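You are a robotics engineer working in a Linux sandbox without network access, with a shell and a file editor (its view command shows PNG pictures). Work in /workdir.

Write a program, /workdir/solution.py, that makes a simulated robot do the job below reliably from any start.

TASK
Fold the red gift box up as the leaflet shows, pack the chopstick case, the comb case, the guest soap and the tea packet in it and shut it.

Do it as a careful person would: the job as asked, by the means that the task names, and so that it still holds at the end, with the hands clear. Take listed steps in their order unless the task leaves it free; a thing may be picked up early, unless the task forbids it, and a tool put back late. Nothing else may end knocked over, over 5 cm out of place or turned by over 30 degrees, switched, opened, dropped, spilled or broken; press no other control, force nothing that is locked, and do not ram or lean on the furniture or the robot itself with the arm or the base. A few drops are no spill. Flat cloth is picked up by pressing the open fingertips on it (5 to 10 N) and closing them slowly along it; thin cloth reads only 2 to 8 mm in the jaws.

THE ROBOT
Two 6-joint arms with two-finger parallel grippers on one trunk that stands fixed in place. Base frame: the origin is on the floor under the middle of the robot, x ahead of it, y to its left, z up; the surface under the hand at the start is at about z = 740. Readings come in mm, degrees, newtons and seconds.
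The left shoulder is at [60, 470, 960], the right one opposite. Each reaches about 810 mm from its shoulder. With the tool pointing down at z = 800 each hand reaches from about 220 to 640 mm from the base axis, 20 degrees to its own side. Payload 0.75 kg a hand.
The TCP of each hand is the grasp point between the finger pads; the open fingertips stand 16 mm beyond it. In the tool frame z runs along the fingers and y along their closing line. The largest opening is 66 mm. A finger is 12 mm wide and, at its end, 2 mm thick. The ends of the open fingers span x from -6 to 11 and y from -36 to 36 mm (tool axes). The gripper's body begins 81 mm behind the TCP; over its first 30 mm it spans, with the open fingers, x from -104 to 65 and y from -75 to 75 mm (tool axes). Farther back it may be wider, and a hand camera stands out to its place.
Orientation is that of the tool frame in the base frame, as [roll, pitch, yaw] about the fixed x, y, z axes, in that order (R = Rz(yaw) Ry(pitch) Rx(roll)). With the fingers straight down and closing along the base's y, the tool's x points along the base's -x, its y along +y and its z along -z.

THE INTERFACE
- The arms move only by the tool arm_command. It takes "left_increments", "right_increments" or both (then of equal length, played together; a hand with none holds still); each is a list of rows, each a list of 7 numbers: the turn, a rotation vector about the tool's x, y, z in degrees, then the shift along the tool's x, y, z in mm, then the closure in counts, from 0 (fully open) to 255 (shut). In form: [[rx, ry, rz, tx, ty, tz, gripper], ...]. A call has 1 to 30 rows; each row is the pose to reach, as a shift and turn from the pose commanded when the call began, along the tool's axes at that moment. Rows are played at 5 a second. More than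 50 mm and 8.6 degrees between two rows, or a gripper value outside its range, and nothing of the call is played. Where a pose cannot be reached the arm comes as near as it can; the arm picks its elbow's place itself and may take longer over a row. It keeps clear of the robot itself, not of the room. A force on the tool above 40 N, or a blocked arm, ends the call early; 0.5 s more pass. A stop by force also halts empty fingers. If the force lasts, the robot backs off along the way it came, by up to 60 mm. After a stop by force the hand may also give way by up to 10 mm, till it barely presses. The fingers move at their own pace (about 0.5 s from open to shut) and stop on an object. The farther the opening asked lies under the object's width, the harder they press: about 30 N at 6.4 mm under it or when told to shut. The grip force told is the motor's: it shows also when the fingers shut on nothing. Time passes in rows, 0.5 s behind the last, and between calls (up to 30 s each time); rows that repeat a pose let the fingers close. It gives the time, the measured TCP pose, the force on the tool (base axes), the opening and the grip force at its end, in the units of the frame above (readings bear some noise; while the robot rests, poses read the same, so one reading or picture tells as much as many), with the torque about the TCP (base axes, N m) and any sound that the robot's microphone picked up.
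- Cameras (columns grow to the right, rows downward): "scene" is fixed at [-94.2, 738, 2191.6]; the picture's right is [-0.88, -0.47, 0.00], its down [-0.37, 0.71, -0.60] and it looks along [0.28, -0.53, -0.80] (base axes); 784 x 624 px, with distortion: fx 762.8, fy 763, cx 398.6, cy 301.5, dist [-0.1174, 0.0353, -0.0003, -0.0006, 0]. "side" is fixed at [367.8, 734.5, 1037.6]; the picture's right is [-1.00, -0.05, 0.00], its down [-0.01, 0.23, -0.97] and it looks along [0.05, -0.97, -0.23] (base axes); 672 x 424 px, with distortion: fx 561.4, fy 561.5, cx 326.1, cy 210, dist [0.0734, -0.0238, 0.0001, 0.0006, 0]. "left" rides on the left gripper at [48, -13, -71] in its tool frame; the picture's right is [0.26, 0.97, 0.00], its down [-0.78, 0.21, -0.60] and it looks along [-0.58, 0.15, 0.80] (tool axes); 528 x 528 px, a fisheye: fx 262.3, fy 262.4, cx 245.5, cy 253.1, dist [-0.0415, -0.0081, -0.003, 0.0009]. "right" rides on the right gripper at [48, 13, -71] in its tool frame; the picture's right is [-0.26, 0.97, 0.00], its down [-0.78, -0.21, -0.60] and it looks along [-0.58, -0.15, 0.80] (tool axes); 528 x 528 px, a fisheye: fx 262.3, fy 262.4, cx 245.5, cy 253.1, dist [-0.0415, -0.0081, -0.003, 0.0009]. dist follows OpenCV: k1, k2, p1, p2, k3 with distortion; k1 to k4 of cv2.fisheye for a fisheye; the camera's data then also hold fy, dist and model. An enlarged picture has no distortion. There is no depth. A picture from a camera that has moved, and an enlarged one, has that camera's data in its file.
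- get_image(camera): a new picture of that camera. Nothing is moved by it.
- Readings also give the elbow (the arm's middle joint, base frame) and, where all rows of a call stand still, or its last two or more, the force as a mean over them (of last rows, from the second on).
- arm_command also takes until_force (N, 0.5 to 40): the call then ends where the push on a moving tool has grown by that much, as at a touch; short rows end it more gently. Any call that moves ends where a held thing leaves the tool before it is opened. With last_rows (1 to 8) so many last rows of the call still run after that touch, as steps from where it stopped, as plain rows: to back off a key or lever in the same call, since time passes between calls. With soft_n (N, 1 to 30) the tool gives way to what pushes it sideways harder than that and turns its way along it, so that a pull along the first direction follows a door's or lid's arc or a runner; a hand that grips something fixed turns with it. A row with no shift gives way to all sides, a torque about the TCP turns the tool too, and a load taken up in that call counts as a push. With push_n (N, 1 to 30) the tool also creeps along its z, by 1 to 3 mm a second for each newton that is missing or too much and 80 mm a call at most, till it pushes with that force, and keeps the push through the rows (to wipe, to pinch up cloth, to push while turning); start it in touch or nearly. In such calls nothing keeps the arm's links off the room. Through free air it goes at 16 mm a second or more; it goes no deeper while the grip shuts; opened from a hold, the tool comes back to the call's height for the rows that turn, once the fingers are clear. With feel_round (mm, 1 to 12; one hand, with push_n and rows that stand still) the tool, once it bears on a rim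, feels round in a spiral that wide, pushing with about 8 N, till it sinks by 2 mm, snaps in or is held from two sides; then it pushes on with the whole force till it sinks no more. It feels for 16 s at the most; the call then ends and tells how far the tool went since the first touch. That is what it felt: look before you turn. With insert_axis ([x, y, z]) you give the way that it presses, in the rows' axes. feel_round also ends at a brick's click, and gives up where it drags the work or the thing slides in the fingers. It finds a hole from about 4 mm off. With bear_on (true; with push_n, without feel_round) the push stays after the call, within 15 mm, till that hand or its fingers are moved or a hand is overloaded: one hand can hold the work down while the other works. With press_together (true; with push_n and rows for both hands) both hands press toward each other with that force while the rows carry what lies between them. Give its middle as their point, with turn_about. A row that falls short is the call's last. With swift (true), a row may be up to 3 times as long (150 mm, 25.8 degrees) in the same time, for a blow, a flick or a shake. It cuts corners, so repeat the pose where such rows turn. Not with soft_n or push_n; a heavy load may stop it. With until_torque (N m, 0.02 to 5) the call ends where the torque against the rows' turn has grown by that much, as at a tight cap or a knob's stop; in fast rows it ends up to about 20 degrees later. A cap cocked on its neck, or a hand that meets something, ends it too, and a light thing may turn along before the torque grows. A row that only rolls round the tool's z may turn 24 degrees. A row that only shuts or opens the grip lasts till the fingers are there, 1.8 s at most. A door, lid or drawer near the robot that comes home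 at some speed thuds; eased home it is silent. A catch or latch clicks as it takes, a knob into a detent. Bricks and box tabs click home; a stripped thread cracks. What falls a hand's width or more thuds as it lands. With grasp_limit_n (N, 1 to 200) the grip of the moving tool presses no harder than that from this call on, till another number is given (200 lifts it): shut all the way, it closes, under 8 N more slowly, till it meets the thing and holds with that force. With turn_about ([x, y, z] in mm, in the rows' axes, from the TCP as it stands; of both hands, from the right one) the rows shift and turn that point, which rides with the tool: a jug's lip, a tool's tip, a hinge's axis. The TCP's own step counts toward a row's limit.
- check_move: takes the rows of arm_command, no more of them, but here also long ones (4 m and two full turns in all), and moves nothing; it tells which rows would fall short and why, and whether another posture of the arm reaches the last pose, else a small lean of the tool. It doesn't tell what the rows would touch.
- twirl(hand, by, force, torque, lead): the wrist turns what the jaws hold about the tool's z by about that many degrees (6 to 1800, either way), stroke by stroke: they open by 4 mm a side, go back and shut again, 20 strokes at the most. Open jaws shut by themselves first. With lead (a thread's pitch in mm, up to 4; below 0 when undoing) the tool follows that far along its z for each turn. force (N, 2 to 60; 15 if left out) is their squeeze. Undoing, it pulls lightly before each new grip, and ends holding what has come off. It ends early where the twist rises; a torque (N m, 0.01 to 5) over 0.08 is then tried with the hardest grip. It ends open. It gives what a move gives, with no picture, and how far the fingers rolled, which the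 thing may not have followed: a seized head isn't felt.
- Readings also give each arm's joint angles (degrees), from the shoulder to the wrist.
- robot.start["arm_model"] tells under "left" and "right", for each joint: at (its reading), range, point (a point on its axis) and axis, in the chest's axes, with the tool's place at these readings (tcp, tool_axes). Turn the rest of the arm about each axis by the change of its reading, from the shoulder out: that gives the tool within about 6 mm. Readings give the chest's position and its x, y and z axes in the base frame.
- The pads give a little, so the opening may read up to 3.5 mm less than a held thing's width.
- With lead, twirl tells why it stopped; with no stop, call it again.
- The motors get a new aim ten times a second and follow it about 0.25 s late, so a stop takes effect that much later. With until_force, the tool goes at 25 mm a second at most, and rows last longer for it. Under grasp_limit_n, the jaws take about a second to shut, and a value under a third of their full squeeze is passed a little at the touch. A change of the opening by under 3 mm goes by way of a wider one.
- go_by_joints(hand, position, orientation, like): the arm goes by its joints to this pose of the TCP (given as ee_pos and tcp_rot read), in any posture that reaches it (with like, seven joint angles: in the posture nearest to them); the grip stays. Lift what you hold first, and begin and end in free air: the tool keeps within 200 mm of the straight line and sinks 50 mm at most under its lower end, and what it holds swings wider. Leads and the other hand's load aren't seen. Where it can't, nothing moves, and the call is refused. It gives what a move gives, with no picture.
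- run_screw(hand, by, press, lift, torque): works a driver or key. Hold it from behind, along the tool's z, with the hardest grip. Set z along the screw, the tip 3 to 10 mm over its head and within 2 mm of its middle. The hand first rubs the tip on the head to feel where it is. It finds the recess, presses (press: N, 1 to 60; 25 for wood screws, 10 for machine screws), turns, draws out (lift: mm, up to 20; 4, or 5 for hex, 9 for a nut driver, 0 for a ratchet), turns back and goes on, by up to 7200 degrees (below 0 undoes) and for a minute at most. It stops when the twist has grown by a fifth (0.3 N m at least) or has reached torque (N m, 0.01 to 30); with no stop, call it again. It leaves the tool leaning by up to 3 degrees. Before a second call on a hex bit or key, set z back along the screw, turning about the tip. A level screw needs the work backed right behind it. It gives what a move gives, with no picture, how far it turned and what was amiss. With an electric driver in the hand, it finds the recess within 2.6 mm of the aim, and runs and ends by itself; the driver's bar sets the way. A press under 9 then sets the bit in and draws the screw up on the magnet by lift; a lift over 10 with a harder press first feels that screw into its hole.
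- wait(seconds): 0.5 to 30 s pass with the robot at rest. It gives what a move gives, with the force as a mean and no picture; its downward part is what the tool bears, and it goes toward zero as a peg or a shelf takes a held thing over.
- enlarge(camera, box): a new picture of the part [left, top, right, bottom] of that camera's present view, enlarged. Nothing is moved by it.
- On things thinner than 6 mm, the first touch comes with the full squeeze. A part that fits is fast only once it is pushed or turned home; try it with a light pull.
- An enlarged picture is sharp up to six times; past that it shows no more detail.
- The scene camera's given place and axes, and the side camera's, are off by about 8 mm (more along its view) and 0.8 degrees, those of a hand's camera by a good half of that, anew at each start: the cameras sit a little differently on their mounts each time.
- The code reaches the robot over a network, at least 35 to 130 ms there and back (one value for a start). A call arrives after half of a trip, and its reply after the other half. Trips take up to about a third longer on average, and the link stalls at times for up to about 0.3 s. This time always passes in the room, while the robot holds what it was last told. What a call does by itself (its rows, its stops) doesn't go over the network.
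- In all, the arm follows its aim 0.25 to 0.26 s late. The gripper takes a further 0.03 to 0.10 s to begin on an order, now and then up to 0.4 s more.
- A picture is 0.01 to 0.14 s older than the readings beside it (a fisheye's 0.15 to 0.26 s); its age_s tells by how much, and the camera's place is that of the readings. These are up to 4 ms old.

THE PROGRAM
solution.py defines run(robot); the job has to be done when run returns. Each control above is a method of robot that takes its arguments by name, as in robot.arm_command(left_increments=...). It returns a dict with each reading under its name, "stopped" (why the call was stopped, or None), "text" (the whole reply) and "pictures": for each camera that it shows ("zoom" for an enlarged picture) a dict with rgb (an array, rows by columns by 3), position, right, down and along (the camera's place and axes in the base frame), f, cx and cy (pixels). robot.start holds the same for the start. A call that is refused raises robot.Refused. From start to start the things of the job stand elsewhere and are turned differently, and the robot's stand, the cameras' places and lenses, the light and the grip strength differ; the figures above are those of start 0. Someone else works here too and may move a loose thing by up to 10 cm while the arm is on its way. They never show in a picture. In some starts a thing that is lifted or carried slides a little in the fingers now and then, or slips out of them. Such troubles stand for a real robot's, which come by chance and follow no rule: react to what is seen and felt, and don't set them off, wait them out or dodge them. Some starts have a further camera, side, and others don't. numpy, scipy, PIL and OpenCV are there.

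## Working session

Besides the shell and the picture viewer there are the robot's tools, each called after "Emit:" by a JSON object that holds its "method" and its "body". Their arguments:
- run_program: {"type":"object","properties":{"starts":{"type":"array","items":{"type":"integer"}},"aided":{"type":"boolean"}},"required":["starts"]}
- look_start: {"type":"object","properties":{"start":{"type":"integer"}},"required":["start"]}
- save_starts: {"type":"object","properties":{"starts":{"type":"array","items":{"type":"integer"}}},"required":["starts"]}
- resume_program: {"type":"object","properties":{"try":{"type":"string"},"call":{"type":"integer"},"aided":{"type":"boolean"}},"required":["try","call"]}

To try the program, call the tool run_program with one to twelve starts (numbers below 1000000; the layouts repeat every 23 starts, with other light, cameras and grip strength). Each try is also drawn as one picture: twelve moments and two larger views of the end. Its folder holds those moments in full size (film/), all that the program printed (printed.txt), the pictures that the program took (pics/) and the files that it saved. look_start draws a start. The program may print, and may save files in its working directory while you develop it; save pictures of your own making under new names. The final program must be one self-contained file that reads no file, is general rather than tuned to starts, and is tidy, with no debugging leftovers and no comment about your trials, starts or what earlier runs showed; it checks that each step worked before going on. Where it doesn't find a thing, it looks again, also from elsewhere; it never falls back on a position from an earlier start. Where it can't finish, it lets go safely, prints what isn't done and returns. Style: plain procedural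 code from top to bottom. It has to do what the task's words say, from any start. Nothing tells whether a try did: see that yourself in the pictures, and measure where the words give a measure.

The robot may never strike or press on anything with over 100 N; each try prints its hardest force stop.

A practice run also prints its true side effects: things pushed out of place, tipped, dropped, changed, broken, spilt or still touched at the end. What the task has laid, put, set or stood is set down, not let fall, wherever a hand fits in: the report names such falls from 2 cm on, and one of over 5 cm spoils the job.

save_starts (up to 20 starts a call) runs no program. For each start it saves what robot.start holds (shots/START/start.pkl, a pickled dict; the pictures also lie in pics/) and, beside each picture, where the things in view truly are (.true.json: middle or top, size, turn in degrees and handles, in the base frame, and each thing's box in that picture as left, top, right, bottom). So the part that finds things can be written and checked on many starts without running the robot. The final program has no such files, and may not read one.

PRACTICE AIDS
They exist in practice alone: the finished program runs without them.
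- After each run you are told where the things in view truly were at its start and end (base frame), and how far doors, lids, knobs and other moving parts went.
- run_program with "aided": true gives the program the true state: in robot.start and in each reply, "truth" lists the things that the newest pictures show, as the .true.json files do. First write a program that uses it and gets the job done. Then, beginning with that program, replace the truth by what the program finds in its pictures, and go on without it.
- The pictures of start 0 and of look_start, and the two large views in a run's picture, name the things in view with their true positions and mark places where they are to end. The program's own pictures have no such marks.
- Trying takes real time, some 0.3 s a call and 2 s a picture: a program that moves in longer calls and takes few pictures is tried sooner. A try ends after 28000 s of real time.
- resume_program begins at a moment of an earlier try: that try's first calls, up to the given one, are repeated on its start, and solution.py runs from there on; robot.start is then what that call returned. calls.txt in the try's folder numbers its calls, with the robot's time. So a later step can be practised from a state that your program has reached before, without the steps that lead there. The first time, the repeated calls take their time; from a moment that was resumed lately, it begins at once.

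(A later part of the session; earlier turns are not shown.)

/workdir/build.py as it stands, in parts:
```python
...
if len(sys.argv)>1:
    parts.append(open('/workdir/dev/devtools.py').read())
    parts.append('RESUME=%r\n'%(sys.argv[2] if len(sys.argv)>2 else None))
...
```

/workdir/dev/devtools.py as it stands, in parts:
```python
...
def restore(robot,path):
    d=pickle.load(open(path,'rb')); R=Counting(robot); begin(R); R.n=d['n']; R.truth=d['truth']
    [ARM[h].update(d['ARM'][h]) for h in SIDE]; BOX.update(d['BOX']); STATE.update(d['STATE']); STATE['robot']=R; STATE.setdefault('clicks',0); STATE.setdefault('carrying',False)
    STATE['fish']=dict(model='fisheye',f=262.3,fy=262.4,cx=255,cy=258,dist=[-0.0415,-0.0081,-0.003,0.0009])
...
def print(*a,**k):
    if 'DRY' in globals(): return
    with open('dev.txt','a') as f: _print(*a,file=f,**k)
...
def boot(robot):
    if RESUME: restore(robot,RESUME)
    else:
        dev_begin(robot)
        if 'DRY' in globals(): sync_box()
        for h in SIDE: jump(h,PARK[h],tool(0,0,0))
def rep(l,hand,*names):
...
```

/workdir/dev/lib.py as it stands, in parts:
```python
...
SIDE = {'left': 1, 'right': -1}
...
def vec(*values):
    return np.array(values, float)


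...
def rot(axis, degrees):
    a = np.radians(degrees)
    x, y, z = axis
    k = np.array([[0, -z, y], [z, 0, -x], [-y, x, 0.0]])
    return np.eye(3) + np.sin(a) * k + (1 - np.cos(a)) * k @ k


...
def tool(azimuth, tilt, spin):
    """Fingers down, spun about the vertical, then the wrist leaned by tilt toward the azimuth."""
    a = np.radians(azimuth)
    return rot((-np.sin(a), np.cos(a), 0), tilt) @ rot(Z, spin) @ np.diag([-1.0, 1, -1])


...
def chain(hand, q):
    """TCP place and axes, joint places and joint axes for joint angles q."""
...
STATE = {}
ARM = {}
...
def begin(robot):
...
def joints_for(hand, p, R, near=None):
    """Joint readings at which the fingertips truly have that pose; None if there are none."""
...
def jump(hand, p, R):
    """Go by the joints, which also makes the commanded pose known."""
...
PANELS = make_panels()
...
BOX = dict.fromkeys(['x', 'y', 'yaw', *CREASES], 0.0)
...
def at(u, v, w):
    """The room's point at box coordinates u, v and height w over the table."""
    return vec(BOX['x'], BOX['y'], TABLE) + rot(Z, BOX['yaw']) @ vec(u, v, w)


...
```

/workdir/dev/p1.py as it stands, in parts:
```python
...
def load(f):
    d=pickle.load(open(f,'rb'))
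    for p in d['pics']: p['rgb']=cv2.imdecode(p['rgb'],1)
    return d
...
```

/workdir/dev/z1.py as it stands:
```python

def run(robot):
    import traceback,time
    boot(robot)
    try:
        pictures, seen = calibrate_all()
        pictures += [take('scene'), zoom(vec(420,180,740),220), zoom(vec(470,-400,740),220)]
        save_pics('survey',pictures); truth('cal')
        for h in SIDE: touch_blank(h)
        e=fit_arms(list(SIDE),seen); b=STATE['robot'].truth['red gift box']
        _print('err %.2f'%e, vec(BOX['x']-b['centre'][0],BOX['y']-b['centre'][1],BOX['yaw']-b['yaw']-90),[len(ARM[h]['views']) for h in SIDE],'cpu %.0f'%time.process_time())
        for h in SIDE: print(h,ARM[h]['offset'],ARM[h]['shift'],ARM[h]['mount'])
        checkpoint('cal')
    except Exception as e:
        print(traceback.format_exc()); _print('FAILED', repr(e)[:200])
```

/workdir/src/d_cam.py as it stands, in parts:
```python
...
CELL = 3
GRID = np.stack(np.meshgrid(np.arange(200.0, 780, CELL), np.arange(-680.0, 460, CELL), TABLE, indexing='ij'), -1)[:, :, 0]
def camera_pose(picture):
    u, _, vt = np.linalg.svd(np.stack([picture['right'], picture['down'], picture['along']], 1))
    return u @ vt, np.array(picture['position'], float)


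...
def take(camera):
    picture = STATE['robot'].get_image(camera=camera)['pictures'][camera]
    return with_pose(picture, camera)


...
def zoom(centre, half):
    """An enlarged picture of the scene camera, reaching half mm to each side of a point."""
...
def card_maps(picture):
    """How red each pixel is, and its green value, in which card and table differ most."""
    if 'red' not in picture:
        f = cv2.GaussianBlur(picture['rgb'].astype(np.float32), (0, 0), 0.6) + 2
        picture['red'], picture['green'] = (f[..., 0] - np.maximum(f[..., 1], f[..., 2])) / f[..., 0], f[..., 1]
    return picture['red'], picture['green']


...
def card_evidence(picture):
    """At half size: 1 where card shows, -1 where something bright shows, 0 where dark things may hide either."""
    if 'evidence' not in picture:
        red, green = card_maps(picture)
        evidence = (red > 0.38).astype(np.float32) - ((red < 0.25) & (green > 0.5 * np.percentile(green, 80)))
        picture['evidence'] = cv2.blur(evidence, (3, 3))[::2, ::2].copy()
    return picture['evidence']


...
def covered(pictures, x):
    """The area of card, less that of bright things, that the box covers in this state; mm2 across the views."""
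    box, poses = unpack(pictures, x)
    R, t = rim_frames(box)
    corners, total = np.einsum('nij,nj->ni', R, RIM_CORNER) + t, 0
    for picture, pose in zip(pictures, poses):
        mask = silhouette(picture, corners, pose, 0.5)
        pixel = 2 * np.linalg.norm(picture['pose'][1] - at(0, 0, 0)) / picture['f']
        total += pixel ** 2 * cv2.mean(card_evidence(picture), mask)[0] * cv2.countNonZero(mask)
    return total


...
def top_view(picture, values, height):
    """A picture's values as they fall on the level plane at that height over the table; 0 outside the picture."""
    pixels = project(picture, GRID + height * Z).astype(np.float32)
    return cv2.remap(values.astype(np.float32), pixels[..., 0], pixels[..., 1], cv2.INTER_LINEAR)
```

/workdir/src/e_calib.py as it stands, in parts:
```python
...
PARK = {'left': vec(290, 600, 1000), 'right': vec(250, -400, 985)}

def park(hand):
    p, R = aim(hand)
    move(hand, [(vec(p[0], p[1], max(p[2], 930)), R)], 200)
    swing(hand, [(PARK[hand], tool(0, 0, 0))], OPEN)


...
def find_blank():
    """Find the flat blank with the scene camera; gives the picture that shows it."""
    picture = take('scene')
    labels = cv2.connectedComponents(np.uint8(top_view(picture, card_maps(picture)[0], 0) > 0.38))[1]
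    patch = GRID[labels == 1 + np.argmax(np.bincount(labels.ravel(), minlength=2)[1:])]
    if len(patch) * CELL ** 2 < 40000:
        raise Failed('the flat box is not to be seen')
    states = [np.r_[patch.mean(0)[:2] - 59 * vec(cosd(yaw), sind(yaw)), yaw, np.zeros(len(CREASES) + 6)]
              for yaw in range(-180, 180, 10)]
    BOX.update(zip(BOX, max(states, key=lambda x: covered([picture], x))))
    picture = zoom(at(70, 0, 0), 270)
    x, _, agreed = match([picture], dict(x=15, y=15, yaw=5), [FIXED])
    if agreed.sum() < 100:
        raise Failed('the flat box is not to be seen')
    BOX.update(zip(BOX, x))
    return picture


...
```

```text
truly, at the start (base frame, mm): red gift box middle [344.0, -84.0, 741.0], turned -98.0 degrees; chopstick case middle [555.0, 127.0, 748.0], turned -126.0 degrees; red gift box inside top [348.0, -85.0, 742.0], turned -98.0 degrees; comb case middle [496.0, -406.0, 748.0], turned 89.0 degrees; guest soap middle [390.0, 191.0, 749.0], turned -110.0 degrees; tea packet middle [288.0, -428.0, 749.0], turned 141.0 degrees; red gift box right lid wing middle [495.0, -221.0, 741.0], turned to 0.0 degrees (shut 90.0, open 0.0); red gift box right back ear middle [408.0, -218.0, 741.0], turned to 0.0 degrees (shut 90.0, open 0.0); red gift box left front ear middle [279.0, 49.0, 741.0], turned to -0.0 degrees (shut 90.0, open 0.0); red gift box right inner wall middle [316.0, -273.0, 741.0], turned to 0.0 degrees (shut 90.0, open 0.0); red gift box right wall top middle [321.0, -243.0, 741.0], turned to 0.0 degrees (shut 90.0, open 0.0); red gift box left outer wall middle [362.0, 44.0, 741.0], turned to 0.0 degrees (shut 90.0, open 0.0); red gift box left wall top middle [366.0, 74.0, 741.0], turned to 0.0 degrees (shut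 90.0, open 0.0); red gift box right outer wall middle [325.0, -213.0, 741.0], turned to 0.0 degrees (shut 90.0, open 0.0); red gift box left inner wall middle [371.0, 104.0, 741.0], turned to 0.0 degrees (shut 90.0, open 0.0); red gift box front wall middle [260.0, -72.0, 741.0], turned to 0.0 degrees (shut 90.0, open 0.0)
truly, at the end (base frame, mm): red gift box middle [346.0, -84.0, 741.0], turned -98.0 degrees; chopstick case middle [555.0, 127.0, 748.0], turned -126.0 degrees; red gift box inside top [350.0, -85.0, 742.0], turned -98.0 degrees; comb case middle [496.0, -406.0, 748.0], turned 89.0 degrees; guest soap middle [390.0, 191.0, 749.0], turned -110.0 degrees; tea packet middle [288.0, -428.0, 749.0], turned 141.0 degrees; numeral rail middle [300.0, 540.0, 758.0], turned -90.0 degrees; seven numeral middle [335.0, 727.0, 780.0], turned -90.0 degrees; red gift box right inner wall middle [319.0, -273.0, 741.0], turned to -0.0 degrees (shut 90.0, open 0.0); nine numeral middle [415.0, 727.0, 780.0], turned -90.0 degrees; two numeral middle [335.0, 783.0, 780.0], turned -90.0 degrees; price stand base middle [425.0, 540.0, 751.0], turned -90.0 degrees; red gift box right wall top middle [323.0, -243.0, 741.0], turned to -0.0 degrees (shut 90.0, open 0.0); red gift box right outer wall middle [327.0, -213.0, 741.0], turned to 0.0 degrees (shut 90.0, open 0.0); red gift box right front ear middle [246.0, -194.0, 741.0], turned to 0.0 degrees (shut 90.0, open 0.0); yuan sign middle [415.0, 783.0, 780.0], turned -90.0 degrees
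truly, parts that move: red gift box right lid wing turns from 90 (shut) to 0 (open) degrees: 0 at the start, 0 to 0 on the way, 0 at the end; red gift box right back ear turns from 90 (shut) to 0 (open) degrees: 0 at the start, 0 to 0 on the way, 0 at the end; red gift box left front ear turns from 90 (shut) to 0 (open) degrees: -0 at the start, -0 to -0 on the way, 0 at the end; red gift box right inner wall turns from 90 (shut) to 0 (open) degrees: 0 at the start, 0 to 0 on the way, -0 at the end; red gift box right wall top turns from 90 (shut) to 0 (open) degrees: 0 at the start, 0 to 0 on the way, -0 at the end; red gift box left outer wall turns from 90 (shut) to 0 (open) degrees: 0 at the start, 0 to 0.2 on the way, 0.1 at the end; red gift box left wall top turns from 90 (shut) to 0 (open) degrees: 0 at the start, 0 to 0 on the way, -0 at the end; red gift box right outer wall turns from 90 (shut) to 0 (open) degrees: 0 at the start, 0 to 0 on the way, 0 at the end
err 0.78 [-0.8  0.  -0.3] [11, 11] cpu 13

start 62: the program ran to its end; ended at 127 s after 91 calls; force stops 0; side effects: none; picture: runs/060_start62/film.png
truly, at the start (base frame, mm): red gift box middle [351.0, -118.0, 741.0], turned -98.0 degrees; chopstick case middle [579.0, 137.0, 748.0], turned -126.0 degrees; red gift box inside top [355.0, -119.0, 742.0], turned -98.0 degrees; comb case middle [437.0, -411.0, 748.0], turned 9.0 degrees; guest soap middle [293.0, 176.0, 749.0], turned 155.0 degrees; tea packet middle [473.0, -508.0, 749.0], turned 62.0 degrees; red gift box left outer wall middle [370.0, 10.0, 741.0], turned to 0.0 degrees (shut 90.0, open 0.0); red gift box left wall top middle [374.0, 40.0, 741.0], turned to 0.0 degrees (shut 90.0, open 0.0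); red gift box left front ear middle [287.0, 16.0, 741.0], turned to -0.0 degrees (shut 90.0, open 0.0); red gift box left inner wall middle [379.0, 70.0, 741.0], turned to 0.0 degrees (shut 90.0, open 0.0); red gift box left back ear middle [451.0, -9.0, 741.0], turned to 0.0 degrees (shut 90.0, open 0.0); red gift box front wall middle [268.0, -106.0, 741.0], turned to 0.0 degrees (shut 90.0, open 0.0); red gift box back wall middle [435.0, -131.0, 741.0], turned to -0.0 degrees (shut 90.0, open 0.0); red gift box right back ear middle [415.0, -252.0, 741.0], turned to 0.0 degrees (shut 90.0, open 0.0); red gift box right lid wing middle [502.0, -256.0, 741.0], turned to 0.0 degrees (shut 90.0, open 0.0); red gift box left lid wing middle [535.0, -30.0, 741.0], turned to 0.0 degrees (shut 90.0, open 0.0)
truly, at the end (base frame, mm): red gift box middle [354.0, -118.0, 741.0], turned -98.0 degrees; chopstick case middle [579.0, 137.0, 748.0], turned -126.0 degrees; red gift box inside top [358.0, -118.0, 742.0], turned -98.0 degrees; comb case middle [437.0, -411.0, 748.0], turned 9.0 degrees; guest soap middle [293.0, 176.0, 749.0], turned 155.0 degrees; tea packet middle [473.0, -508.0, 749.0], turned 62.0 degrees; numeral rail middle [300.0, 540.0, 758.0], turned -90.0 degrees; seven numeral middle [335.0, 727.0, 780.0], turned -90.0 degrees; red gift box right inner wall middle [327.0, -307.0, 741.0], turned to -0.0 degrees (shut 90.0, open 0.0); red gift box right wall top middle [331.0, -276.0, 741.0], turned to 0.0 degrees (shut 90.0, open 0.0); nine numeral middle [415.0, 727.0, 780.0], turned -90.0 degrees; two numeral middle [335.0, 783.0, 780.0], turned -90.0 degrees; price stand base middle [425.0, 540.0, 751.0], turned -90.0 degrees; red gift box right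 front ear middle [254.0, -228.0, 741.0], turned to 0.0 degrees (shut 90.0, open 0.0); red gift box right outer wall middle [336.0, -246.0, 741.0], turned to 0.0 degrees (shut 90.0, open 0.0); yuan sign middle [415.0, 783.0, 780.0], turned -90.0 degrees
truly, parts that move: red gift box left outer wall turns from 90 (shut) to 0 (open) degrees: 0 at the start, 0 to 0.2 on the way, 0.1 at the end; red gift box left wall top turns from 90 (shut) to 0 (open) degrees: 0 at the start, 0 to 0 on the way, -0 at the end; red gift box left front ear turns from 90 (shut) to 0 (open) degrees: -0 at the start, -0 to -0 on the way, 0 at the end; red gift box left inner wall turns from 90 (shut) to 0 (open) degrees: 0 at the start, 0 to 0 on the way, -0 at the end; red gift box left back ear turns from 90 (shut) to 0 (open) degrees: 0 at the start, 0 to 0 on the way, 0 at the end; red gift box front wall turns from 90 (shut) to 0 (open) degrees: 0 at the start, 0 to 0.2 on the way, 0.2 at the end; red gift box back wall turns from 90 (shut) to 0 (open) degrees: -0 at the start, -0 to -0 on the way, 0 at the end; red gift box right back ear turns from 90 (shut) to 0 (open) degrees: 0 at the start, 0 to 0 on the way, 0 at the end
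err 0.95 [ 0.2 -0.2 -0.4] [11, 11] cpu 13

start 54: the program ran to its end; ended at 128 s after 91 calls; force stops 0; side effects: none; picture: runs/060_start54/film.png
truly, at the start (base frame, mm): red gift box middle [406.0, -130.0, 741.0], turned -122.0 degrees; chopstick case middle [602.0, 90.0, 748.0], turned 145.0 degrees; red gift box inside top [409.0, -132.0, 742.0], turned -122.0 degrees; comb case middle [362.0, -394.0, 748.0], turned 77.0 degrees; guest soap middle [455.0, 140.0, 749.0], turned 112.0 degrees; tea packet middle [682.0, -351.0, 749.0], turned -167.0 degrees; red gift box right back ear middle [410.0, -278.0, 741.0], turned to 0.0 degrees (shut 90.0, open 0.0); red gift box right lid wing middle [488.0, -317.0, 741.0], turned to 0.0 degrees (shut 90.0, open 0.0); red gift box left front ear middle [402.0, 19.0, 741.0], turned to -0.0 degrees (shut 90.0, open 0.0); red gift box right outer wall middle [337.0, -239.0, 741.0], turned to 0.0 degrees (shut 90.0, open 0.0); red gift box right wall top middle [320.0, -265.0, 741.0], turned to 0.0 degrees (shut 90.0, open 0.0); red gift box right inner wall middle [304.0, -291.0, 741.0], turned to 0.0 degrees (shut 90.0, open 0.0); red gift box back wall middle [478.0, -175.0, 741.0], turned to -0.0 degrees (shut 90.0, open 0.0); red gift box lid middle [548.0, -220.0, 741.0], turned to -0.0 degrees (shut 90.0, open 0.0); red gift box front wall middle [335.0, -85.0, 741.0], turned to 0.0 degrees (shut 90.0, open 0.0); red gift box left outer wall middle [475.0, -20.0, 741.0], turned to 0.0 degrees (shut 90.0, open 0.0)
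truly, at the end (base frame, mm): red gift box middle [409.0, -130.0, 741.0], turned -122.0 degrees; chopstick case middle [602.0, 90.0, 748.0], turned 145.0 degrees; red gift box inside top [412.0, -132.0, 742.0], turned -122.0 degrees; comb case middle [362.0, -394.0, 748.0], turned 77.0 degrees; guest soap middle [455.0, 140.0, 749.0], turned 112.0 degrees; tea packet middle [682.0, -351.0, 749.0], turned -167.0 degrees; numeral rail middle [300.0, 540.0, 758.0], turned -90.0 degrees; seven numeral middle [335.0, 727.0, 780.0], turned -90.0 degrees; red gift box right inner wall middle [307.0, -291.0, 741.0], turned to 0.0 degrees (shut 90.0, open 0.0); nine numeral middle [415.0, 727.0, 780.0], turned -90.0 degrees; red gift box right wall top middle [323.0, -266.0, 741.0], turned to 0.0 degrees (shut 90.0, open 0.0); price stand base middle [425.0, 540.0, 751.0], turned -90.0 degrees; two numeral middle [335.0, 783.0, 780.0], turned -90.0 degrees; red gift box right outer wall middle [340.0, -240.0, 741.0], turned to 0.0 degrees (shut 90.0, open 0.0); yuan sign middle [415.0, 783.0, 780.0], turned -90.0 degrees; red gift box right back ear middle [413.0, -279.0, 741.0], turned to 0.0 degrees (shut 90.0, open 0.0)
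truly, parts that move: red gift box right back ear turns from 90 (shut) to 0 (open) degrees: 0 at the start, 0 to 0 on the way, 0 at the end; red gift box right lid wing turns from 90 (shut) to 0 (open) degrees: 0 at the start, 0 to 0 on the way, 0 at the end; red gift box left front ear turns from 90 (shut) to 0 (open) degrees: -0 at the start, -0 to -0 on the way, 0 at the end; red gift box right outer wall turns from 90 (shut) to 0 (open) degrees: 0 at the start, 0 to 0 on the way, 0 at the end; red gift box right wall top turns from 90 (shut) to 0 (open) degrees: 0 at the start, 0 to 0 on the way, 0 at the end; red gift box right inner wall turns from 90 (shut) to 0 (open) degrees: 0 at the start, 0 to 0 on the way, 0 at the end; red gift box back wall turns from 90 (shut) to 0 (open) degrees: -0 at the start, -0 to -0 on the way, -0 at the end; red gift box lid turns from 90 (shut) to 0 (open) degrees: -0 at the start, -0 to -0 on the way, -0 at the end
err 0.75 [-2.9  1.4 -0.2] [11, 11] cpu 13

start 56: the program ran to its end; ended at 131 s after 91 calls; force stops 0; side effects: none; picture: runs/060_start56/film.png
truly, at the start (base frame, mm): red gift box middle [369.0, -85.0, 741.0], turned -68.0 degrees; chopstick case middle [326.0, 253.0, 748.0], turned 1.0 degrees; red gift box inside top [372.0, -83.0, 742.0], turned -68.0 degrees; comb case middle [400.0, -446.0, 748.0], turned -134.0 degrees; guest soap middle [592.0, 150.0, 749.0], turned 95.0 degrees; tea packet middle [592.0, -260.0, 749.0], turned 35.0 degrees; red gift box left back ear middle [398.0, 61.0, 741.0], turned to 0.0 degrees (shut 90.0, open 0.0); red gift box left lid wing middle [482.0, 85.0, 741.0], turned to 0.0 degrees (shut 90.0, open 0.0); red gift box left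 wall top middle [308.0, 64.0, 741.0], turned to 0.0 degrees (shut 90.0, open 0.0); red gift box left inner wall middle [296.0, 92.0, 741.0], turned to 0.0 degrees (shut 90.0, open 0.0); red gift box left outer wall middle [319.0, 35.0, 741.0], turned to 0.0 degrees (shut 90.0, open 0.0); red gift box back wall middle [447.0, -52.0, 741.0], turned to -0.0 degrees (shut 90.0, open 0.0); red gift box lid middle [524.0, -21.0, 741.0], turned to -0.0 degrees (shut 90.0, open 0.0); red gift box right front ear middle [339.0, -230.0, 741.0], turned to -0.0 degrees (shut 90.0, open 0.0); red gift box left front ear middle [245.0, -2.0, 741.0], turned to -0.0 degrees (shut 90.0, open 0.0); red gift box right wall top middle [430.0, -233.0, 741.0], turned to 0.0 degrees (shut 90.0, open 0.0)
truly, at the end (base frame, mm): red gift box middle [371.0, -85.0, 741.0], turned -68.0 degrees; chopstick case middle [326.0, 253.0, 748.0], turned 1.0 degrees; red gift box inside top [375.0, -84.0, 742.0], turned -68.0 degrees; comb case middle [400.0, -446.0, 748.0], turned -134.0 degrees; guest soap middle [592.0, 150.0, 749.0], turned 95.0 degrees; tea packet middle [592.0, -260.0, 749.0], turned 35.0 degrees; numeral rail middle [300.0, 540.0, 758.0], turned -90.0 degrees; seven numeral middle [335.0, 727.0, 780.0], turned -90.0 degrees; nine numeral middle [415.0, 727.0, 780.0], turned -90.0 degrees; two numeral middle [335.0, 783.0, 780.0], turned -90.0 degrees; price stand base middle [425.0, 540.0, 751.0], turned -90.0 degrees; red gift box right front ear middle [342.0, -231.0, 741.0], turned to 0.0 degrees (shut 90.0, open 0.0); yuan sign middle [415.0, 783.0, 780.0], turned -90.0 degrees; numeral holder middle [415.0, 755.0, 748.0], turned -90.0 degrees; one numeral middle [495.0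, 727.0, 781.0], turned -90.0 degrees; red gift box right inner wall middle [444.0, -261.0, 741.0], turned to -0.0 degrees (shut 90.0, open 0.0)
truly, parts that move: red gift box left back ear turns from 90 (shut) to 0 (open) degrees: 0 at the start, 0 to 0 on the way, 0 at the end; red gift box left lid wing turns from 90 (shut) to 0 (open) degrees: 0 at the start, 0 to 0 on the way, 0 at the end; red gift box left wall top turns from 90 (shut) to 0 (open) degrees: 0 at the start, 0 to 0 on the way, -0 at the end; red gift box left inner wall turns from 90 (shut) to 0 (open) degrees: 0 at the start, 0 to 0 on the way, -0 at the end; red gift box left outer wall turns from 90 (shut) to 0 (open) degrees: 0 at the start, 0 to 0 on the way, 0 at the end; red gift box back wall turns from 90 (shut) to 0 (open) degrees: -0 at the start, -0 to -0 on the way, 0 at the end; red gift box lid turns from 90 (shut) to 0 (open) degrees: -0 at the start, -0 to -0 on the way, 0 at the end; red gift box right front ear turns from 90 (shut) to 0 (open) degrees: -0 at the start, -0 to -0 on the way, 0 at the end
err 0.85 [-1.7 -2.9  0.2] [11, 11] cpu 13

start 50: the program ran to its end; ended at 5 s after 4 calls; force stops 0; side effects: none; picture: runs/060_start50/film.png
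truly, at the start (base frame, mm): red gift box middle [374.0, -106.0, 741.0], turned -63.0 degrees; chopstick case middle [261.0, 217.0, 748.0], turned -87.0 degrees; red gift box inside top [378.0, -104.0, 742.0], turned -63.0 degrees; comb case middle [298.0, -530.0, 748.0], turned 37.0 degrees; guest soap middle [610.0, 84.0, 750.0], turned -140.0 degrees; tea packet middle [474.0, -404.0, 749.0], turned 13.0 degrees; red gift box left outer wall middle [315.0, 10.0, 741.0], turned to 0.0 degrees (shut 90.0, open 0.0); red gift box left back ear middle [392.0, 42.0, 741.0], turned to 0.0 degrees (shut 90.0, open 0.0); red gift box left wall top middle [301.0, 37.0, 741.0], turned to 0.0 degrees (shut 90.0, open 0.0); red gift box left inner wall middle [288.0, 64.0, 741.0], turned to 0.0 degrees (shut 90.0, open 0.0); red gift box left front ear middle [245.0, -34.0, 741.0], turned to -0.0 degrees (shut 90.0, open 0.0); red gift box back wall middle [450.0, -67.0, 741.0], turned to -0.0 degrees (shut 90.0, open 0.0); red gift box left lid wing middle [474.0, 73.0, 741.0], turned to 0.0 degrees (shut 90.0, open 0.0); red gift box front wall middle [300.0, -144.0, 741.0], turned to 0.0 degrees (shut 90.0, open 0.0); red gift box lid middle [524.0, -29.0, 741.0], turned to -0.0 degrees (shut 90.0, open 0.0); red gift box right inner wall middle [461.0, -275.0, 741.0], turned to -0.0 degrees (shut 90.0, open 0.0)
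truly, at the end (base frame, mm): red gift box middle [374.0, -106.0, 741.0], turned -63.0 degrees; chopstick case middle [261.0, 217.0, 748.0], turned -87.0 degrees; red gift box inside top [378.0, -104.0, 742.0], turned -63.0 degrees; comb case middle [298.0, -530.0, 748.0], turned 37.0 degrees; guest soap middle [610.0, 84.0, 750.0], turned -140.0 degrees; tea packet middle [474.0, -404.0, 749.0], turned 13.0 degrees; numeral rail middle [300.0, 540.0, 758.0], turned -90.0 degrees; seven numeral middle [335.0, 727.0, 780.0], turned -90.0 degrees; nine numeral middle [415.0, 727.0, 780.0], turned -90.0 degrees; price stand base middle [425.0, 540.0, 751.0], turned -90.0 degrees; red gift box right front ear middle [357.0, -253.0, 741.0], turned to -0.0 degrees (shut 90.0, open 0.0); yuan sign middle [415.0, 783.0, 780.0], turned -90.0 degrees; numeral holder middle [415.0, 755.0, 748.0], turned -90.0 degrees; one numeral middle [495.0, 727.0, 781.0], turned -90.0 degrees; knurled post middle [325.0, 345.0, 780.0], turned 90.0 degrees; red gift box right inner wall middle [461.0, -275.0, 741.0], turned to -0.0 degrees (shut 90.0, open 0.0)
truly, parts that move: red gift box left outer wall turns from 90 (shut) to 0 (open) degrees: 0 at the start, 0 to 0 on the way, 0 at the end; red gift box left back ear turns from 90 (shut) to 0 (open) degrees: 0 at the start, 0 to 0 on the way, 0 at the end; red gift box left wall top turns from 90 (shut) to 0 (open) degrees: 0 at the start, 0 to 0 on the way, 0 at the end; red gift box left inner wall turns from 90 (shut) to 0 (open) degrees: 0 at the start, 0 to 0 on the way, 0 at the end; red gift box left front ear turns from 90 (shut) to 0 (open) degrees: -0 at the start, -0 to -0 on the way, -0 at the end; red gift box back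 wall turns from 90 (shut) to 0 (open) degrees: -0 at the start, -0 to -0 on the way, -0 at the end; red gift box left lid wing turns from 90 (shut) to 0 (open) degrees: 0 at the start, 0 to 0 on the way, 0 at the end; red gift box front wall turns from 90 (shut) to 0 (open) degrees: 0 at the start, 0 to 0 on the way, 0 at the end
FAILED Failed('the flat box is not to be seen')

start 65: the program ran to its end; ended at 127 s after 91 calls; force stops 0; side effects: none; picture: runs/060_start65/film.png
truly, at the start (base frame, mm): red gift box middle [340.0, -159.0, 741.0], turned -112.0 degrees; chopstick case middle [463.0, 164.0, 748.0], turned -68.0 degrees; red gift box inside top [344.0, -161.0, 742.0], turned -112.0 degrees; comb case middle [558.0, -307.0, 750.0], turned 17.0 degrees; guest soap middle [601.0, 106.0, 749.0], turned 36.0 degrees; tea packet middle [585.0, -427.0, 749.0], turned -54.0 degrees; red gift box left inner wall middle [410.0, 18.0, 741.0], turned to -0.0 degrees (shut 90.0, open 0.0); red gift box left front ear middle [308.0, -15.0, 741.0], turned to -0.0 degrees (shut 90.0, open 0.0); red gift box left wall top middle [399.0, -10.0, 741.0], turned to -0.0 degrees (shut 90.0, open 0.0); red gift box left outer wall middle [388.0, -39.0, 741.0], turned to -0.0 degrees (shut 90.0, open 0.0); red gift box left back ear middle [462.0, -76.0, 741.0], turned to 0.0 degrees (shut 90.0, open 0.0); red gift box front wall middle [262.0, -128.0, 741.0], turned to 0.0 degrees (shut 90.0, open 0.0); red gift box right back ear middle [372.0, -304.0, 741.0], turned to 0.0 degrees (shut 90.0, open 0.0); red gift box right lid wing middle [456.0, -328.0, 741.0], turned to 0.0 degrees (shut 90.0, open 0.0); red gift box right inner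 wall middle [270.0, -337.0, 741.0], turned to -0.0 degrees (shut 90.0, open 0.0); red gift box right wall top middle [281.0, -309.0, 741.0], turned to -0.0 degrees (shut 90.0, open 0.0)
truly, at the end (base frame, mm): red gift box middle [343.0, -160.0, 741.0], turned -112.0 degrees; chopstick case middle [463.0, 164.0, 748.0], turned -68.0 degrees; red gift box inside top [347.0, -161.0, 742.0], turned -112.0 degrees; comb case middle [561.0, -307.0, 750.0], turned 17.0 degrees; guest soap middle [601.0, 106.0, 749.0], turned 36.0 degrees; tea packet middle [585.0, -427.0, 749.0], turned -54.0 degrees; red gift box right inner wall middle [273.0, -337.0, 741.0], turned to -0.0 degrees (shut 90.0, open 0.0); numeral rail middle [300.0, 540.0, 758.0], turned -90.0 degrees; red gift box right wall top middle [284.0, -309.0, 741.0], turned to -0.0 degrees (shut 90.0, open 0.0); seven numeral middle [335.0, 727.0, 780.0], turned -90.0 degrees; red gift box right outer wall middle [296.0, -280.0, 741.0], turned to 0.0 degrees (shut 90.0, open 0.0); nine numeral middle [415.0, 727.0, 780.0], turned -90.0 degrees; red gift box right front ear middle [221.0, -244.0, 741.0], turned to 0.0 degrees (shut 90.0, open 0.0); red gift box right back ear middle [375.0, -304.0, 741.0], turned to 0.1 degrees (shut 90.0, open 0.0); price stand base middle [425.0, 540.0, 751.0], turned -90.0 degrees; two numeral middle [335.0, 783.0, 780.0], turned -90.0 degrees
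truly, parts that move: red gift box left inner wall turns from 90 (shut) to 0 (open) degrees: -0 at the start, -0 to -0 on the way, -0 at the end; red gift box left front ear turns from 90 (shut) to 0 (open) degrees: -0 at the start, -0 to -0 on the way, 0 at the end; red gift box left wall top turns from 90 (shut) to 0 (open) degrees: -0 at the start, -0 to -0 on the way, -0 at the end; red gift box left outer wall turns from 90 (shut) to 0 (open) degrees: -0 at the start, -0 to 0.2 on the way, 0.1 at the end; red gift box left back ear turns from 90 (shut) to 0 (open) degrees: 0 at the start, 0 to 0 on the way, 0 at the end; red gift box front wall turns from 90 (shut) to 0 (open) degrees: 0 at the start, 0 to 0.1 on the way, 0.1 at the end; red gift box right back ear turns from 90 (shut) to 0 (open) degrees: 0 at the start, 0 to 0.1 on the way, 0.1 at the end; red gift box right lid wing turns from 90 (shut) to 0 (open) degrees: 0 at the start, 0 to 0 on the way, 0 at the end
err 1.14 [5.2 1.8 0.5] [11, 11] cpu 14

start 66: the program ran to its end; ended at 129 s after 91 calls; force stops 0; side effects: none; picture: runs/060_start66/film.png
truly, at the start (base frame, mm): red gift box middle [368.0, -181.0, 741.0], turned -103.0 degrees; chopstick case middle [363.0, 216.0, 748.0], turned 136.0 degrees; red gift box inside top [372.0, -182.0, 742.0], turned -103.0 degrees; comb case middle [435.0, -442.0, 748.0], turned -139.0 degrees; guest soap middle [604.0, 91.0, 749.0], turned -6.0 degrees; tea packet middle [589.0, -301.0, 751.0], turned -154.0 degrees; red gift box right back ear middle [420.0, -320.0, 741.0], turned to 0.0 degrees (shut 90.0, open 0.0); red gift box right lid wing middle [506.0, -331.0, 741.0], turned to 0.0 degrees (shut 90.0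, open 0.0); red gift box right wall top middle [331.0, -337.0, 741.0], turned to -0.0 degrees (shut 90.0, open 0.0); red gift box right inner wall middle [323.0, -366.0, 741.0], turned to -0.0 degrees (shut 90.0, open 0.0); red gift box right outer wall middle [338.0, -307.0, 741.0], turned to 0.0 degrees (shut 90.0, open 0.0); red gift box left front ear middle [316.0, -42.0, 741.0], turned to -0.0 degrees (shut 90.0, open 0.0); red gift box left inner wall middle [412.0, 4.0, 741.0], turned to -0.0 degrees (shut 90.0, open 0.0); red gift box left wall top middle [405.0, -25.0, 741.0], turned to -0.0 degrees (shut 90.0, open 0.0); red gift box left outer wall middle [398.0, -55.0, 741.0], turned to -0.0 degrees (shut 90.0, open 0.0); red gift box back wall middle [450.0, -201.0, 741.0], turned to -0.0 degrees (shut 90.0, open 0.0)
truly, at the end (base frame, mm): red gift box middle [370.0, -181.0, 741.0], turned -103.0 degrees; chopstick case middle [363.0, 216.0, 748.0], turned 136.0 degrees; red gift box inside top [374.0, -182.0, 742.0], turned -103.0 degrees; comb case middle [435.0, -442.0, 748.0], turned -139.0 degrees; guest soap middle [604.0, 91.0, 749.0], turned -6.0 degrees; tea packet middle [592.0, -301.0, 751.0], turned -154.0 degrees; numeral rail middle [300.0, 540.0, 758.0], turned -90.0 degrees; red gift box right inner wall middle [326.0, -367.0, 741.0], turned to -0.0 degrees (shut 90.0, open 0.0); seven numeral middle [335.0, 727.0, 780.0], turned -90.0 degrees; red gift box right wall top middle [333.0, -337.0, 741.0], turned to -0.0 degrees (shut 90.0, open 0.0); red gift box right front ear middle [261.0, -282.0, 741.0], turned to 0.0 degrees (shut 90.0, open 0.0); red gift box right outer wall middle [340.0, -307.0, 741.0], turned to 0.0 degrees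 (shut 90.0, open 0.0); nine numeral middle [415.0, 727.0, 780.0], turned -90.0 degrees; two numeral middle [335.0, 783.0, 780.0], turned -90.0 degrees; price stand base middle [425.0, 540.0, 751.0], turned -90.0 degrees; red gift box right back ear middle [423.0, -320.0, 741.0], turned to 0.0 degrees (shut 90.0, open 0.0)
truly, parts that move: red gift box right back ear turns from 90 (shut) to 0 (open) degrees: 0 at the start, 0 to 0 on the way, 0 at the end; red gift box right lid wing turns from 90 (shut) to 0 (open) degrees: 0 at the start, 0 to 0 on the way, 0 at the end; red gift box right wall top turns from 90 (shut) to 0 (open) degrees: -0 at the start, -0 to -0 on the way, -0 at the end; red gift box right inner wall turns from 90 (shut) to 0 (open) degrees: -0 at the start, -0 to -0 on the way, -0 at the end; red gift box right outer wall turns from 90 (shut) to 0 (open) degrees: 0 at the start, 0 to 0 on the way, 0 at the end; red gift box left front ear turns from 90 (shut) to 0 (open) degrees: -0 at the start, -0 to -0 on the way, 0 at the end; red gift box left inner wall turns from 90 (shut) to 0 (open) degrees: -0 at the start, -0 to -0 on the way, -0 at the end; red gift box left wall top turns from 90 (shut) to 0 (open) degrees: -0 at the start, -0 to -0 on the way, -0 at the end
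err 0.72 [ 0.2 -1.2 -0.5] [11, 11] cpu 11

start 48: the program ran to its end; ended at 99 s after 76 calls; force stops 0; side effects: none; picture: runs/060_start48/film.png
truly, at the start (base frame, mm): red gift box middle [402.0, -102.0, 741.0], turned -127.0 degrees; chopstick case middle [324.0, 193.0, 748.0], turned 54.0 degrees; red gift box inside top [405.0, -105.0, 742.0], turned -127.0 degrees; comb case middle [300.0, -528.0, 748.0], turned -64.0 degrees; guest soap middle [502.0, 108.0, 751.0], turned 73.0 degrees; tea packet middle [413.0, -440.0, 749.0], turned -32.0 degrees; red gift box right back ear middle [394.0, -250.0, 741.0], turned to -0.0 degrees (shut 90.0, open 0.0); red gift box right inner wall middle [287.0, -255.0, 741.0], turned to -0.0 degrees (shut 90.0, open 0.0); red gift box left front ear middle [410.0, 46.0, 741.0], turned to -0.0 degrees (shut 90.0, open 0.0); red gift box right lid wing middle [469.0, -295.0, 741.0], turned to 0.0 degrees (shut 90.0, open 0.0); red gift box front wall middle [335.0, -52.0, 741.0], turned to 0.0 degrees (shut 90.0, open 0.0); red gift box right wall top middle [306.0, -230.0, 741.0], turned to -0.0 degrees (shut 90.0, open 0.0); red gift box right outer wall middle [324.0, -206.0, 741.0], turned to -0.0 degrees (shut 90.0, open 0.0); red gift box left outer wall middle [480.0, 1.0, 741.0], turned to -0.0 degrees (shut 90.0, open 0.0); red gift box left wall top middle [499.0, 26.0, 741.0], turned to -0.0 degrees (shut 90.0, open 0.0); red gift box left inner wall middle [517.0, 50.0, 741.0], turned to -0.0 degrees (shut 90.0, open 0.0)
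truly, at the end (base frame, mm): red gift box middle [402.0, -102.0, 741.0], turned -127.0 degrees; chopstick case middle [324.0, 193.0, 748.0], turned 54.0 degrees; red gift box inside top [405.0, -105.0, 742.0], turned -127.0 degrees; comb case middle [300.0, -528.0, 748.0], turned -64.0 degrees; guest soap middle [502.0, 108.0, 751.0], turned 73.0 degrees; tea packet middle [413.0, -440.0, 749.0], turned -32.0 degrees; seven numeral middle [335.0, 677.0, 780.0], turned -90.0 degrees; nine numeral middle [415.0, 677.0, 780.0], turned -90.0 degrees; numeral rail middle [300.0, 490.0, 758.0], turned -90.0 degrees; two numeral middle [335.0, 733.0, 780.0], turned -90.0 degrees; red gift box right inner wall middle [287.0, -255.0, 741.0], turned to -0.0 degrees (shut 90.0, open 0.0); yuan sign middle [415.0, 733.0, 780.0], turned -90.0 degrees; red gift box right wall top middle [306.0, -230.0, 741.0], turned to -0.0 degrees (shut 90.0, open 0.0); price stand base middle [425.0, 490.0, 751.0], turned -90.0 degrees; numeral holder middle [415.0, 705.0, 748.0], turned -90.0 degrees; one numeral middle [495.0, 677.0, 781.0], turned -90.0 degrees
truly, parts that move: red gift box right back ear turns from 90 (shut) to 0 (open) degrees: -0 at the start, -0 to -0 on the way, -0 at the end; red gift box right inner wall turns from 90 (shut) to 0 (open) degrees: -0 at the start, -0 to -0 on the way, -0 at the end; red gift box left front ear turns from 90 (shut) to 0 (open) degrees: -0 at the start, -0 to -0 on the way, -0 at the end; red gift box right lid wing turns from 90 (shut) to 0 (open) degrees: 0 at the start, 0 to 0 on the way, 0 at the end; red gift box front wall turns from 90 (shut) to 0 (open) degrees: 0 at the start, 0 to 0 on the way, 0 at the end; red gift box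 right wall top turns from 90 (shut) to 0 (open) degrees: -0 at the start, -0 to -0 on the way, -0 at the end; red gift box right outer wall turns from 90 (shut) to 0 (open) degrees: -0 at the start, -0 to -0 on the way, -0 at the end; red gift box left outer wall turns from 90 (shut) to 0 (open) degrees: -0 at the start, -0 to -0 on the way, -0 at the end
FAILED Failed('the flat box is not to be seen')

start 53: the program ran to its end; ended at 128 s after 91 calls; force stops 0; side effects: none; picture: runs/060_start53/film.png
truly, at the start (base frame, mm): red gift box middle [345.0, -85.0, 741.0], turned -60.0 degrees; chopstick case middle [396.0, 224.0, 748.0], turned -7.0 degrees; red gift box inside top [348.0, -83.0, 742.0], turned -60.0 degrees; comb case middle [282.0, -401.0, 748.0], turned 115.0 degrees; guest soap middle [518.0, 134.0, 750.0], turned -48.0 degrees; tea packet middle [459.0, -384.0, 749.0], turned -99.0 degrees; red gift box right front ear middle [336.0, -233.0, 741.0], turned to -0.0 degrees (shut 90.0, open 0.0); red gift box right outer wall middle [410.0, -197.0, 741.0], turned to -0.0 degrees (shut 90.0, open 0.0); red gift box left outer wall middle [279.0, 27.0, 741.0], turned to 0.0 degrees (shut 90.0, open 0.0); red gift box right wall top middle [426.0, -223.0, 741.0], turned to -0.0 degrees (shut 90.0, open 0.0); red gift box left wall top middle [264.0, 53.0, 741.0], turned to -0.0 degrees (shut 90.0, open 0.0); red gift box right inner wall middle [441.0, -250.0, 741.0], turned to -0.0 degrees (shut 90.0, open 0.0); red gift box left inner wall middle [248.0, 79.0, 741.0], turned to -0.0 degrees (shut 90.0, open 0.0); red gift box left back ear middle [354.0, 63.0, 741.0], turned to 0.0 degrees (shut 90.0, open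 0.0); red gift box left front ear middle [211.0, -21.0, 741.0], turned to 0.0 degrees (shut 90.0, open 0.0); red gift box front wall middle [272.0, -128.0, 741.0], turned to 0.0 degrees (shut 90.0, open 0.0)
truly, at the end (base frame, mm): red gift box middle [347.0, -86.0, 741.0], turned -59.0 degrees; chopstick case middle [396.0, 224.0, 748.0], turned -7.0 degrees; red gift box inside top [351.0, -84.0, 742.0], turned -59.0 degrees; comb case middle [282.0, -401.0, 748.0], turned 115.0 degrees; guest soap middle [519.0, 135.0, 750.0], turned -47.0 degrees; tea packet middle [459.0, -384.0, 749.0], turned -99.0 degrees; numeral rail middle [300.0, 540.0, 758.0], turned -90.0 degrees; seven numeral middle [335.0, 727.0, 780.0], turned -90.0 degrees; nine numeral middle [415.0, 727.0, 780.0], turned -90.0 degrees; price stand base middle [425.0, 540.0, 751.0], turned -90.0 degrees; two numeral middle [335.0, 783.0, 780.0], turned -90.0 degrees; red gift box right front ear middle [339.0, -234.0, 741.0], turned to 0.0 degrees (shut 90.0, open 0.0); yuan sign middle [415.0, 783.0, 780.0], turned -90.0 degrees; numeral holder middle [415.0, 755.0, 748.0], turned -90.0 degrees; one numeral middle [495.0, 727.0, 781.0], turned -90.0 degrees; knurled post middle [325.0, 345.0, 780.0], turned 90.0 degrees
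truly, parts that move: red gift box right front ear turns from 90 (shut) to 0 (open) degrees: -0 at the start, -0 to -0 on the way, 0 at the end; red gift box right outer wall turns from 90 (shut) to 0 (open) degrees: -0 at the start, -0 to -0 on the way, 0 at the end; red gift box left outer wall turns from 90 (shut) to 0 (open) degrees: 0 at the start, 0 to 0 on the way, 0 at the end; red gift box right wall top turns from 90 (shut) to 0 (open) degrees: -0 at the start, -0 to -0 on the way, -0 at the end; red gift box left wall top turns from 90 (shut) to 0 (open) degrees: -0 at the start, -0 to -0 on the way, -0 at the end; red gift box right inner wall turns from 90 (shut) to 0 (open) degrees: -0 at the start, -0 to -0 on the way, -0 at the end; red gift box left inner wall turns from 90 (shut) to 0 (open) degrees: -0 at the start, -0 to -0 on the way, -0 at the end; red gift box left back ear turns from 90 (shut) to 0 (open) degrees: 0 at the start, 0 to 0 on the way, 0 at the end
err 0.72 [-4.9  3.4 -0.8] [11, 11] cpu 13
```

```bash
cd /workdir; tail -4 runs/060_start50/dev.txt; tail -4 runs/060_start48/dev.txt; ls runs/060_start50/pics runs/060_start48/pics | tail -12; python3 - <<'E'
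import cv2,glob,numpy as np
fs=sorted(glob.glob('runs/060_start50/pics/*.png'))[-2:]+sorted(glob.glob('runs/060_start48/pics/*.png'))[-2:]; print(fs)
cv2.imwrite('pics/v.png',np.hstack([cv2.resize(cv2.imread(f),(400,318)) for f in fs]))
E
```

```text
  File "solution.py", line 673, in find_blank
    raise Failed('the flat box is not to be seen')
<run_path>.Failed: the flat box is not to be seen

  File "solution.py", line 673, in find_blank
    raise Failed('the flat box is not to be seen')
<run_path>.Failed: the flat box is not to be seen

000_left.json
000_left.png
000_right.json
000_right.png
000_scene.json
000_scene.png
000_side.json
000_side.png
003_scene.json
003_scene.png
004_zoom.json
004_zoom.png
['runs/060_start50/pics/003_scene.png', 'runs/060_start50/pics/004_zoom.png', 'runs/060_start48/pics/090_scene.png', 'runs/060_start48/pics/091_zoom.png']
```

View /workdir/pics/v.png

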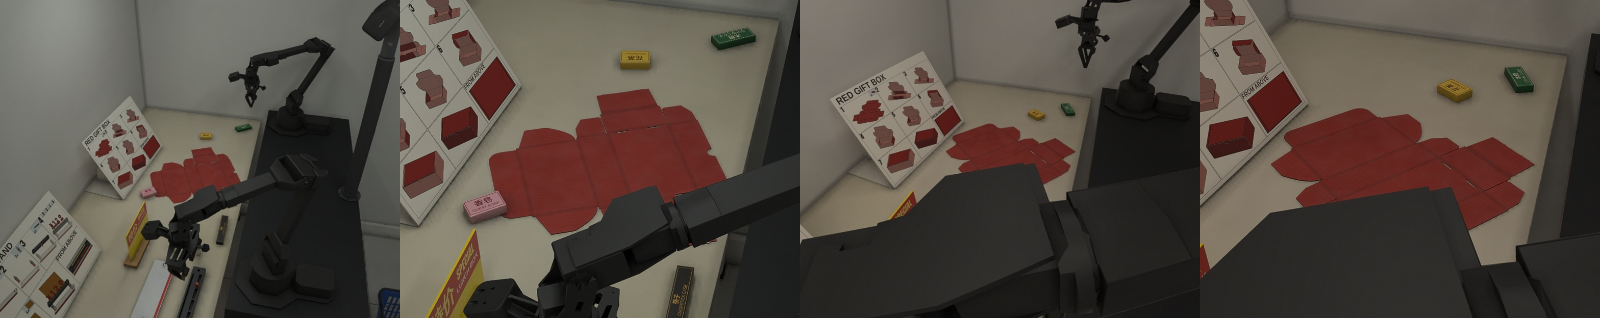

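```bash
cd /workdir; python3 - <<'E'
s=open('src/d_cam.py').read()
s+='''

def best_place(evidence, shapes, yaws, allowed=1):
    """Where weighted outlines [(weight, points)] lie best on a top view's evidence: (score per area, x, y, yaw)."""
    half = int(max(np.linalg.norm(points, axis=1).max() for _, points in shapes) / CELL) + 1
    places = []
    for yaw in yaws:
        template = np.zeros((2 * half + 1,) * 2, np.float32)
        for weight, points in shapes:
            cells = np.array(points) @ rot(Z, yaw)[:2, :2].T / CELL + half
            cv2.fillPoly(template, [np.int32(16 * cells[:, ::-1])], weight, shift=4)
        score = allowed * cv2.filter2D(evidence, -1, template / np.abs(template).sum(), borderType=cv2.BORDER_CONSTANT)
        cell = np.unravel_index(np.argmax(score), score.shape)
        places.append((score[cell], *GRID[cell][:2], yaw))
    return max(places)
'''
s=s.replace('''    """At half size: 1 where card shows, -1 where something bright shows, 0 where dark things may hide either."""
    if 'evidence' not in picture:
        red, green = card_maps(picture)
        evidence = (red > 0.38).astype(np.float32) - ((red < 0.25) & (green > 0.5 * np.percentile(green, 80)))
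        picture['evidence'] = cv2.blur(evidence, (3, 3))[::2, ::2].copy()
''','''    """1 where card shows, -1 where something bright shows, 0 where dark things may hide either."""
    if 'evidence' not in picture:
        red, green = card_maps(picture)
        evidence = (red > 0.38).astype(np.float32) - ((red < 0.25) & (green > 0.5 * np.percentile(green, 90)))
        picture['evidence'] = cv2.blur(evidence, (3, 3))
''').replace("cv2.mean(card_evidence(picture), mask)[0]","cv2.mean(card_evidence(picture)[::2, ::2], mask)[0]")
open('src/d_cam.py','w').write(s)

s=open('src/e_calib.py').read()
a=s.index("PARK = "); b=s.index('def park(')
s=s[:a]+'''PARK = {'right': vec(250, -400, 985)}


def choose_park():
    """Choose the place for the left hand at which its arm hides least of the table from the scene camera."""
    eye = camera_pose(STATE['robot'].start['pictures']['scene'])[1]
    rays = GRID[15:150:10, 130:330:10].reshape(-1, 3) - eye
    rays /= np.linalg.norm(rays, axis=1)[:, None]

    def hidden(place):
        joints = chain('left', joints_for('left', place, tool(0, 0, 0)))[2]
        arm = np.linspace(joints, np.vstack([joints[1:], place]), 6).reshape(-1, 1, 3) - eye
        return (np.linalg.norm(np.cross(arm, rays), axis=2).min(0) < 65).sum()

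    PARK['left'] = min((vec(x, y, 985) for x, y in ((280, 420), (280, 620), (280, 800), (480, 480), (480, 700))), key=hidden)
    print('park', [hidden(vec(x, y, 985)) for x, y in ((280, 420), (280, 620), (280, 800), (480, 480), (480, 700))], eye)  #dev


'''+s[b:]
a=s.index("    picture = take('scene')"); b=s.index("    picture = zoom(at(70")
s=s[:a]+'''    picture = take('scene')
    place = best_place(top_view(picture, card_evidence(picture), 0), [(1, p[3]) for p in PANELS.values()], range(-180, 180, 8))
    BOX.update(zip(BOX, place[1:]))
'''+s[b:]
s=s.replace("dict(x=15, y=15, yaw=5)","dict(x=8, y=8, yaw=4)")
open('src/e_calib.py','w').write(s)
s=open('dev/devtools.py').read()
s=s.replace("for h in SIDE: jump(h,PARK[h]","choose_park()\n        for h in SIDE: jump(h,PARK[h]")
s=s.replace("    [ARM[h].update(d['ARM'][h])","    choose_park(); [ARM[h].update(d['ARM'][h])")
open('dev/devtools.py','w').write(s)
E
python3 build.py dev/z1.py; cd dev; cat > p4.py <<'E'
from p1 import *
import json
def pic(f):
    p=json.load(open(f[:-4]+'.json')); p['rgb']=cv2.imread(f)[:,:,::-1].copy(); return p
import re
for r in sorted(glob.glob('/workdir/runs/060_*')):
    p=pic(sorted(glob.glob(r+'/pics/*scene.png'))[1]); p['pose']=camera_pose(p); t=time.process_time()
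    print(r[-2:],vec(*best_place(top_view(p,card_evidence(p),0),[(1,q[3]) for q in PANELS.values()],range(-180,180,8)))*[100,1,1,1],'%.2f'%(time.process_time()-t))
st=pickle.load(open('/workdir/shots/0/start.pkl','rb'))
class R: start=st
begin(R)
eyes=[json.load(open(f))['position'] for f in glob.glob('/workdir/runs/0[56][09]_*/pics/000_scene.json')+glob.glob('/workdir/shots/*/pics/000_scene.json')]
C=[(280,420),(280,620),(280,800),(480,480),(480,700),(560,560),(400,850),(230,900),(330,100),(230,0)]
rays0=GRID[15:150:10,130:330:10].reshape(-1,3); H=[]
for eye in eyes:
    rays=rays0-eye; rays/=np.linalg.norm(rays,axis=1)[:,None]; h=[]
    for x,y in C:
        place=vec(x,y,985); j=chain('left',joints_for('left',place,tool(0,0,0)))[2]; arm=np.linspace(j,np.vstack([j[1:],place]),6).reshape(-1,1,3)-eye
        h.append((np.linalg.norm(np.cross(arm,rays),axis=2).min(0)<65).mean()*100)
    H.append(h)
H=np.array(H); print(H.mean(0),H.max(0),H[:,:5].min(1).max(),H.min(1).max()); print(np.array(eyes).min(0),np.array(eyes).max(0))
E
python3 p4.py
```

```text
47 [  95.6  371.  -173.    -4. ] 0.34
48 [  96.1  404.  -113.   -36. ] 0.33
50 [ 69.3 380.  -62.   28. ] 0.33
51 [ 86.5 374.  -89.  -12. ] 0.33
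53 [ 87.6 323.  -71.   28. ] 0.33
54 [  89.  413. -140.  -28.] 0.33
56 [ 90. 386. -86.  20.] 0.33
59 [ 92. 335. -86. -12.] 0.33
62 [  89.  362. -116.   -4.] 0.32
65 [  92.3  338.  -167.   -20. ] 0.32
66 [  93.3  365.  -197.   -12. ] 0.32
67 [  53.8  389.  -188.    36. ] 0.32
[23.7 15.9  7.7 26.7 14.  18.   3.1  3.3 22.1 11. ] [92.1 92.1 86.8 91.4 92.1 91.1 50.7 63.2 53.6 63.2] 63.21428571428571 22.142857142857142
[-573.9  368.8 1348.5] [ 768.6 1269.3 2191.6]
```

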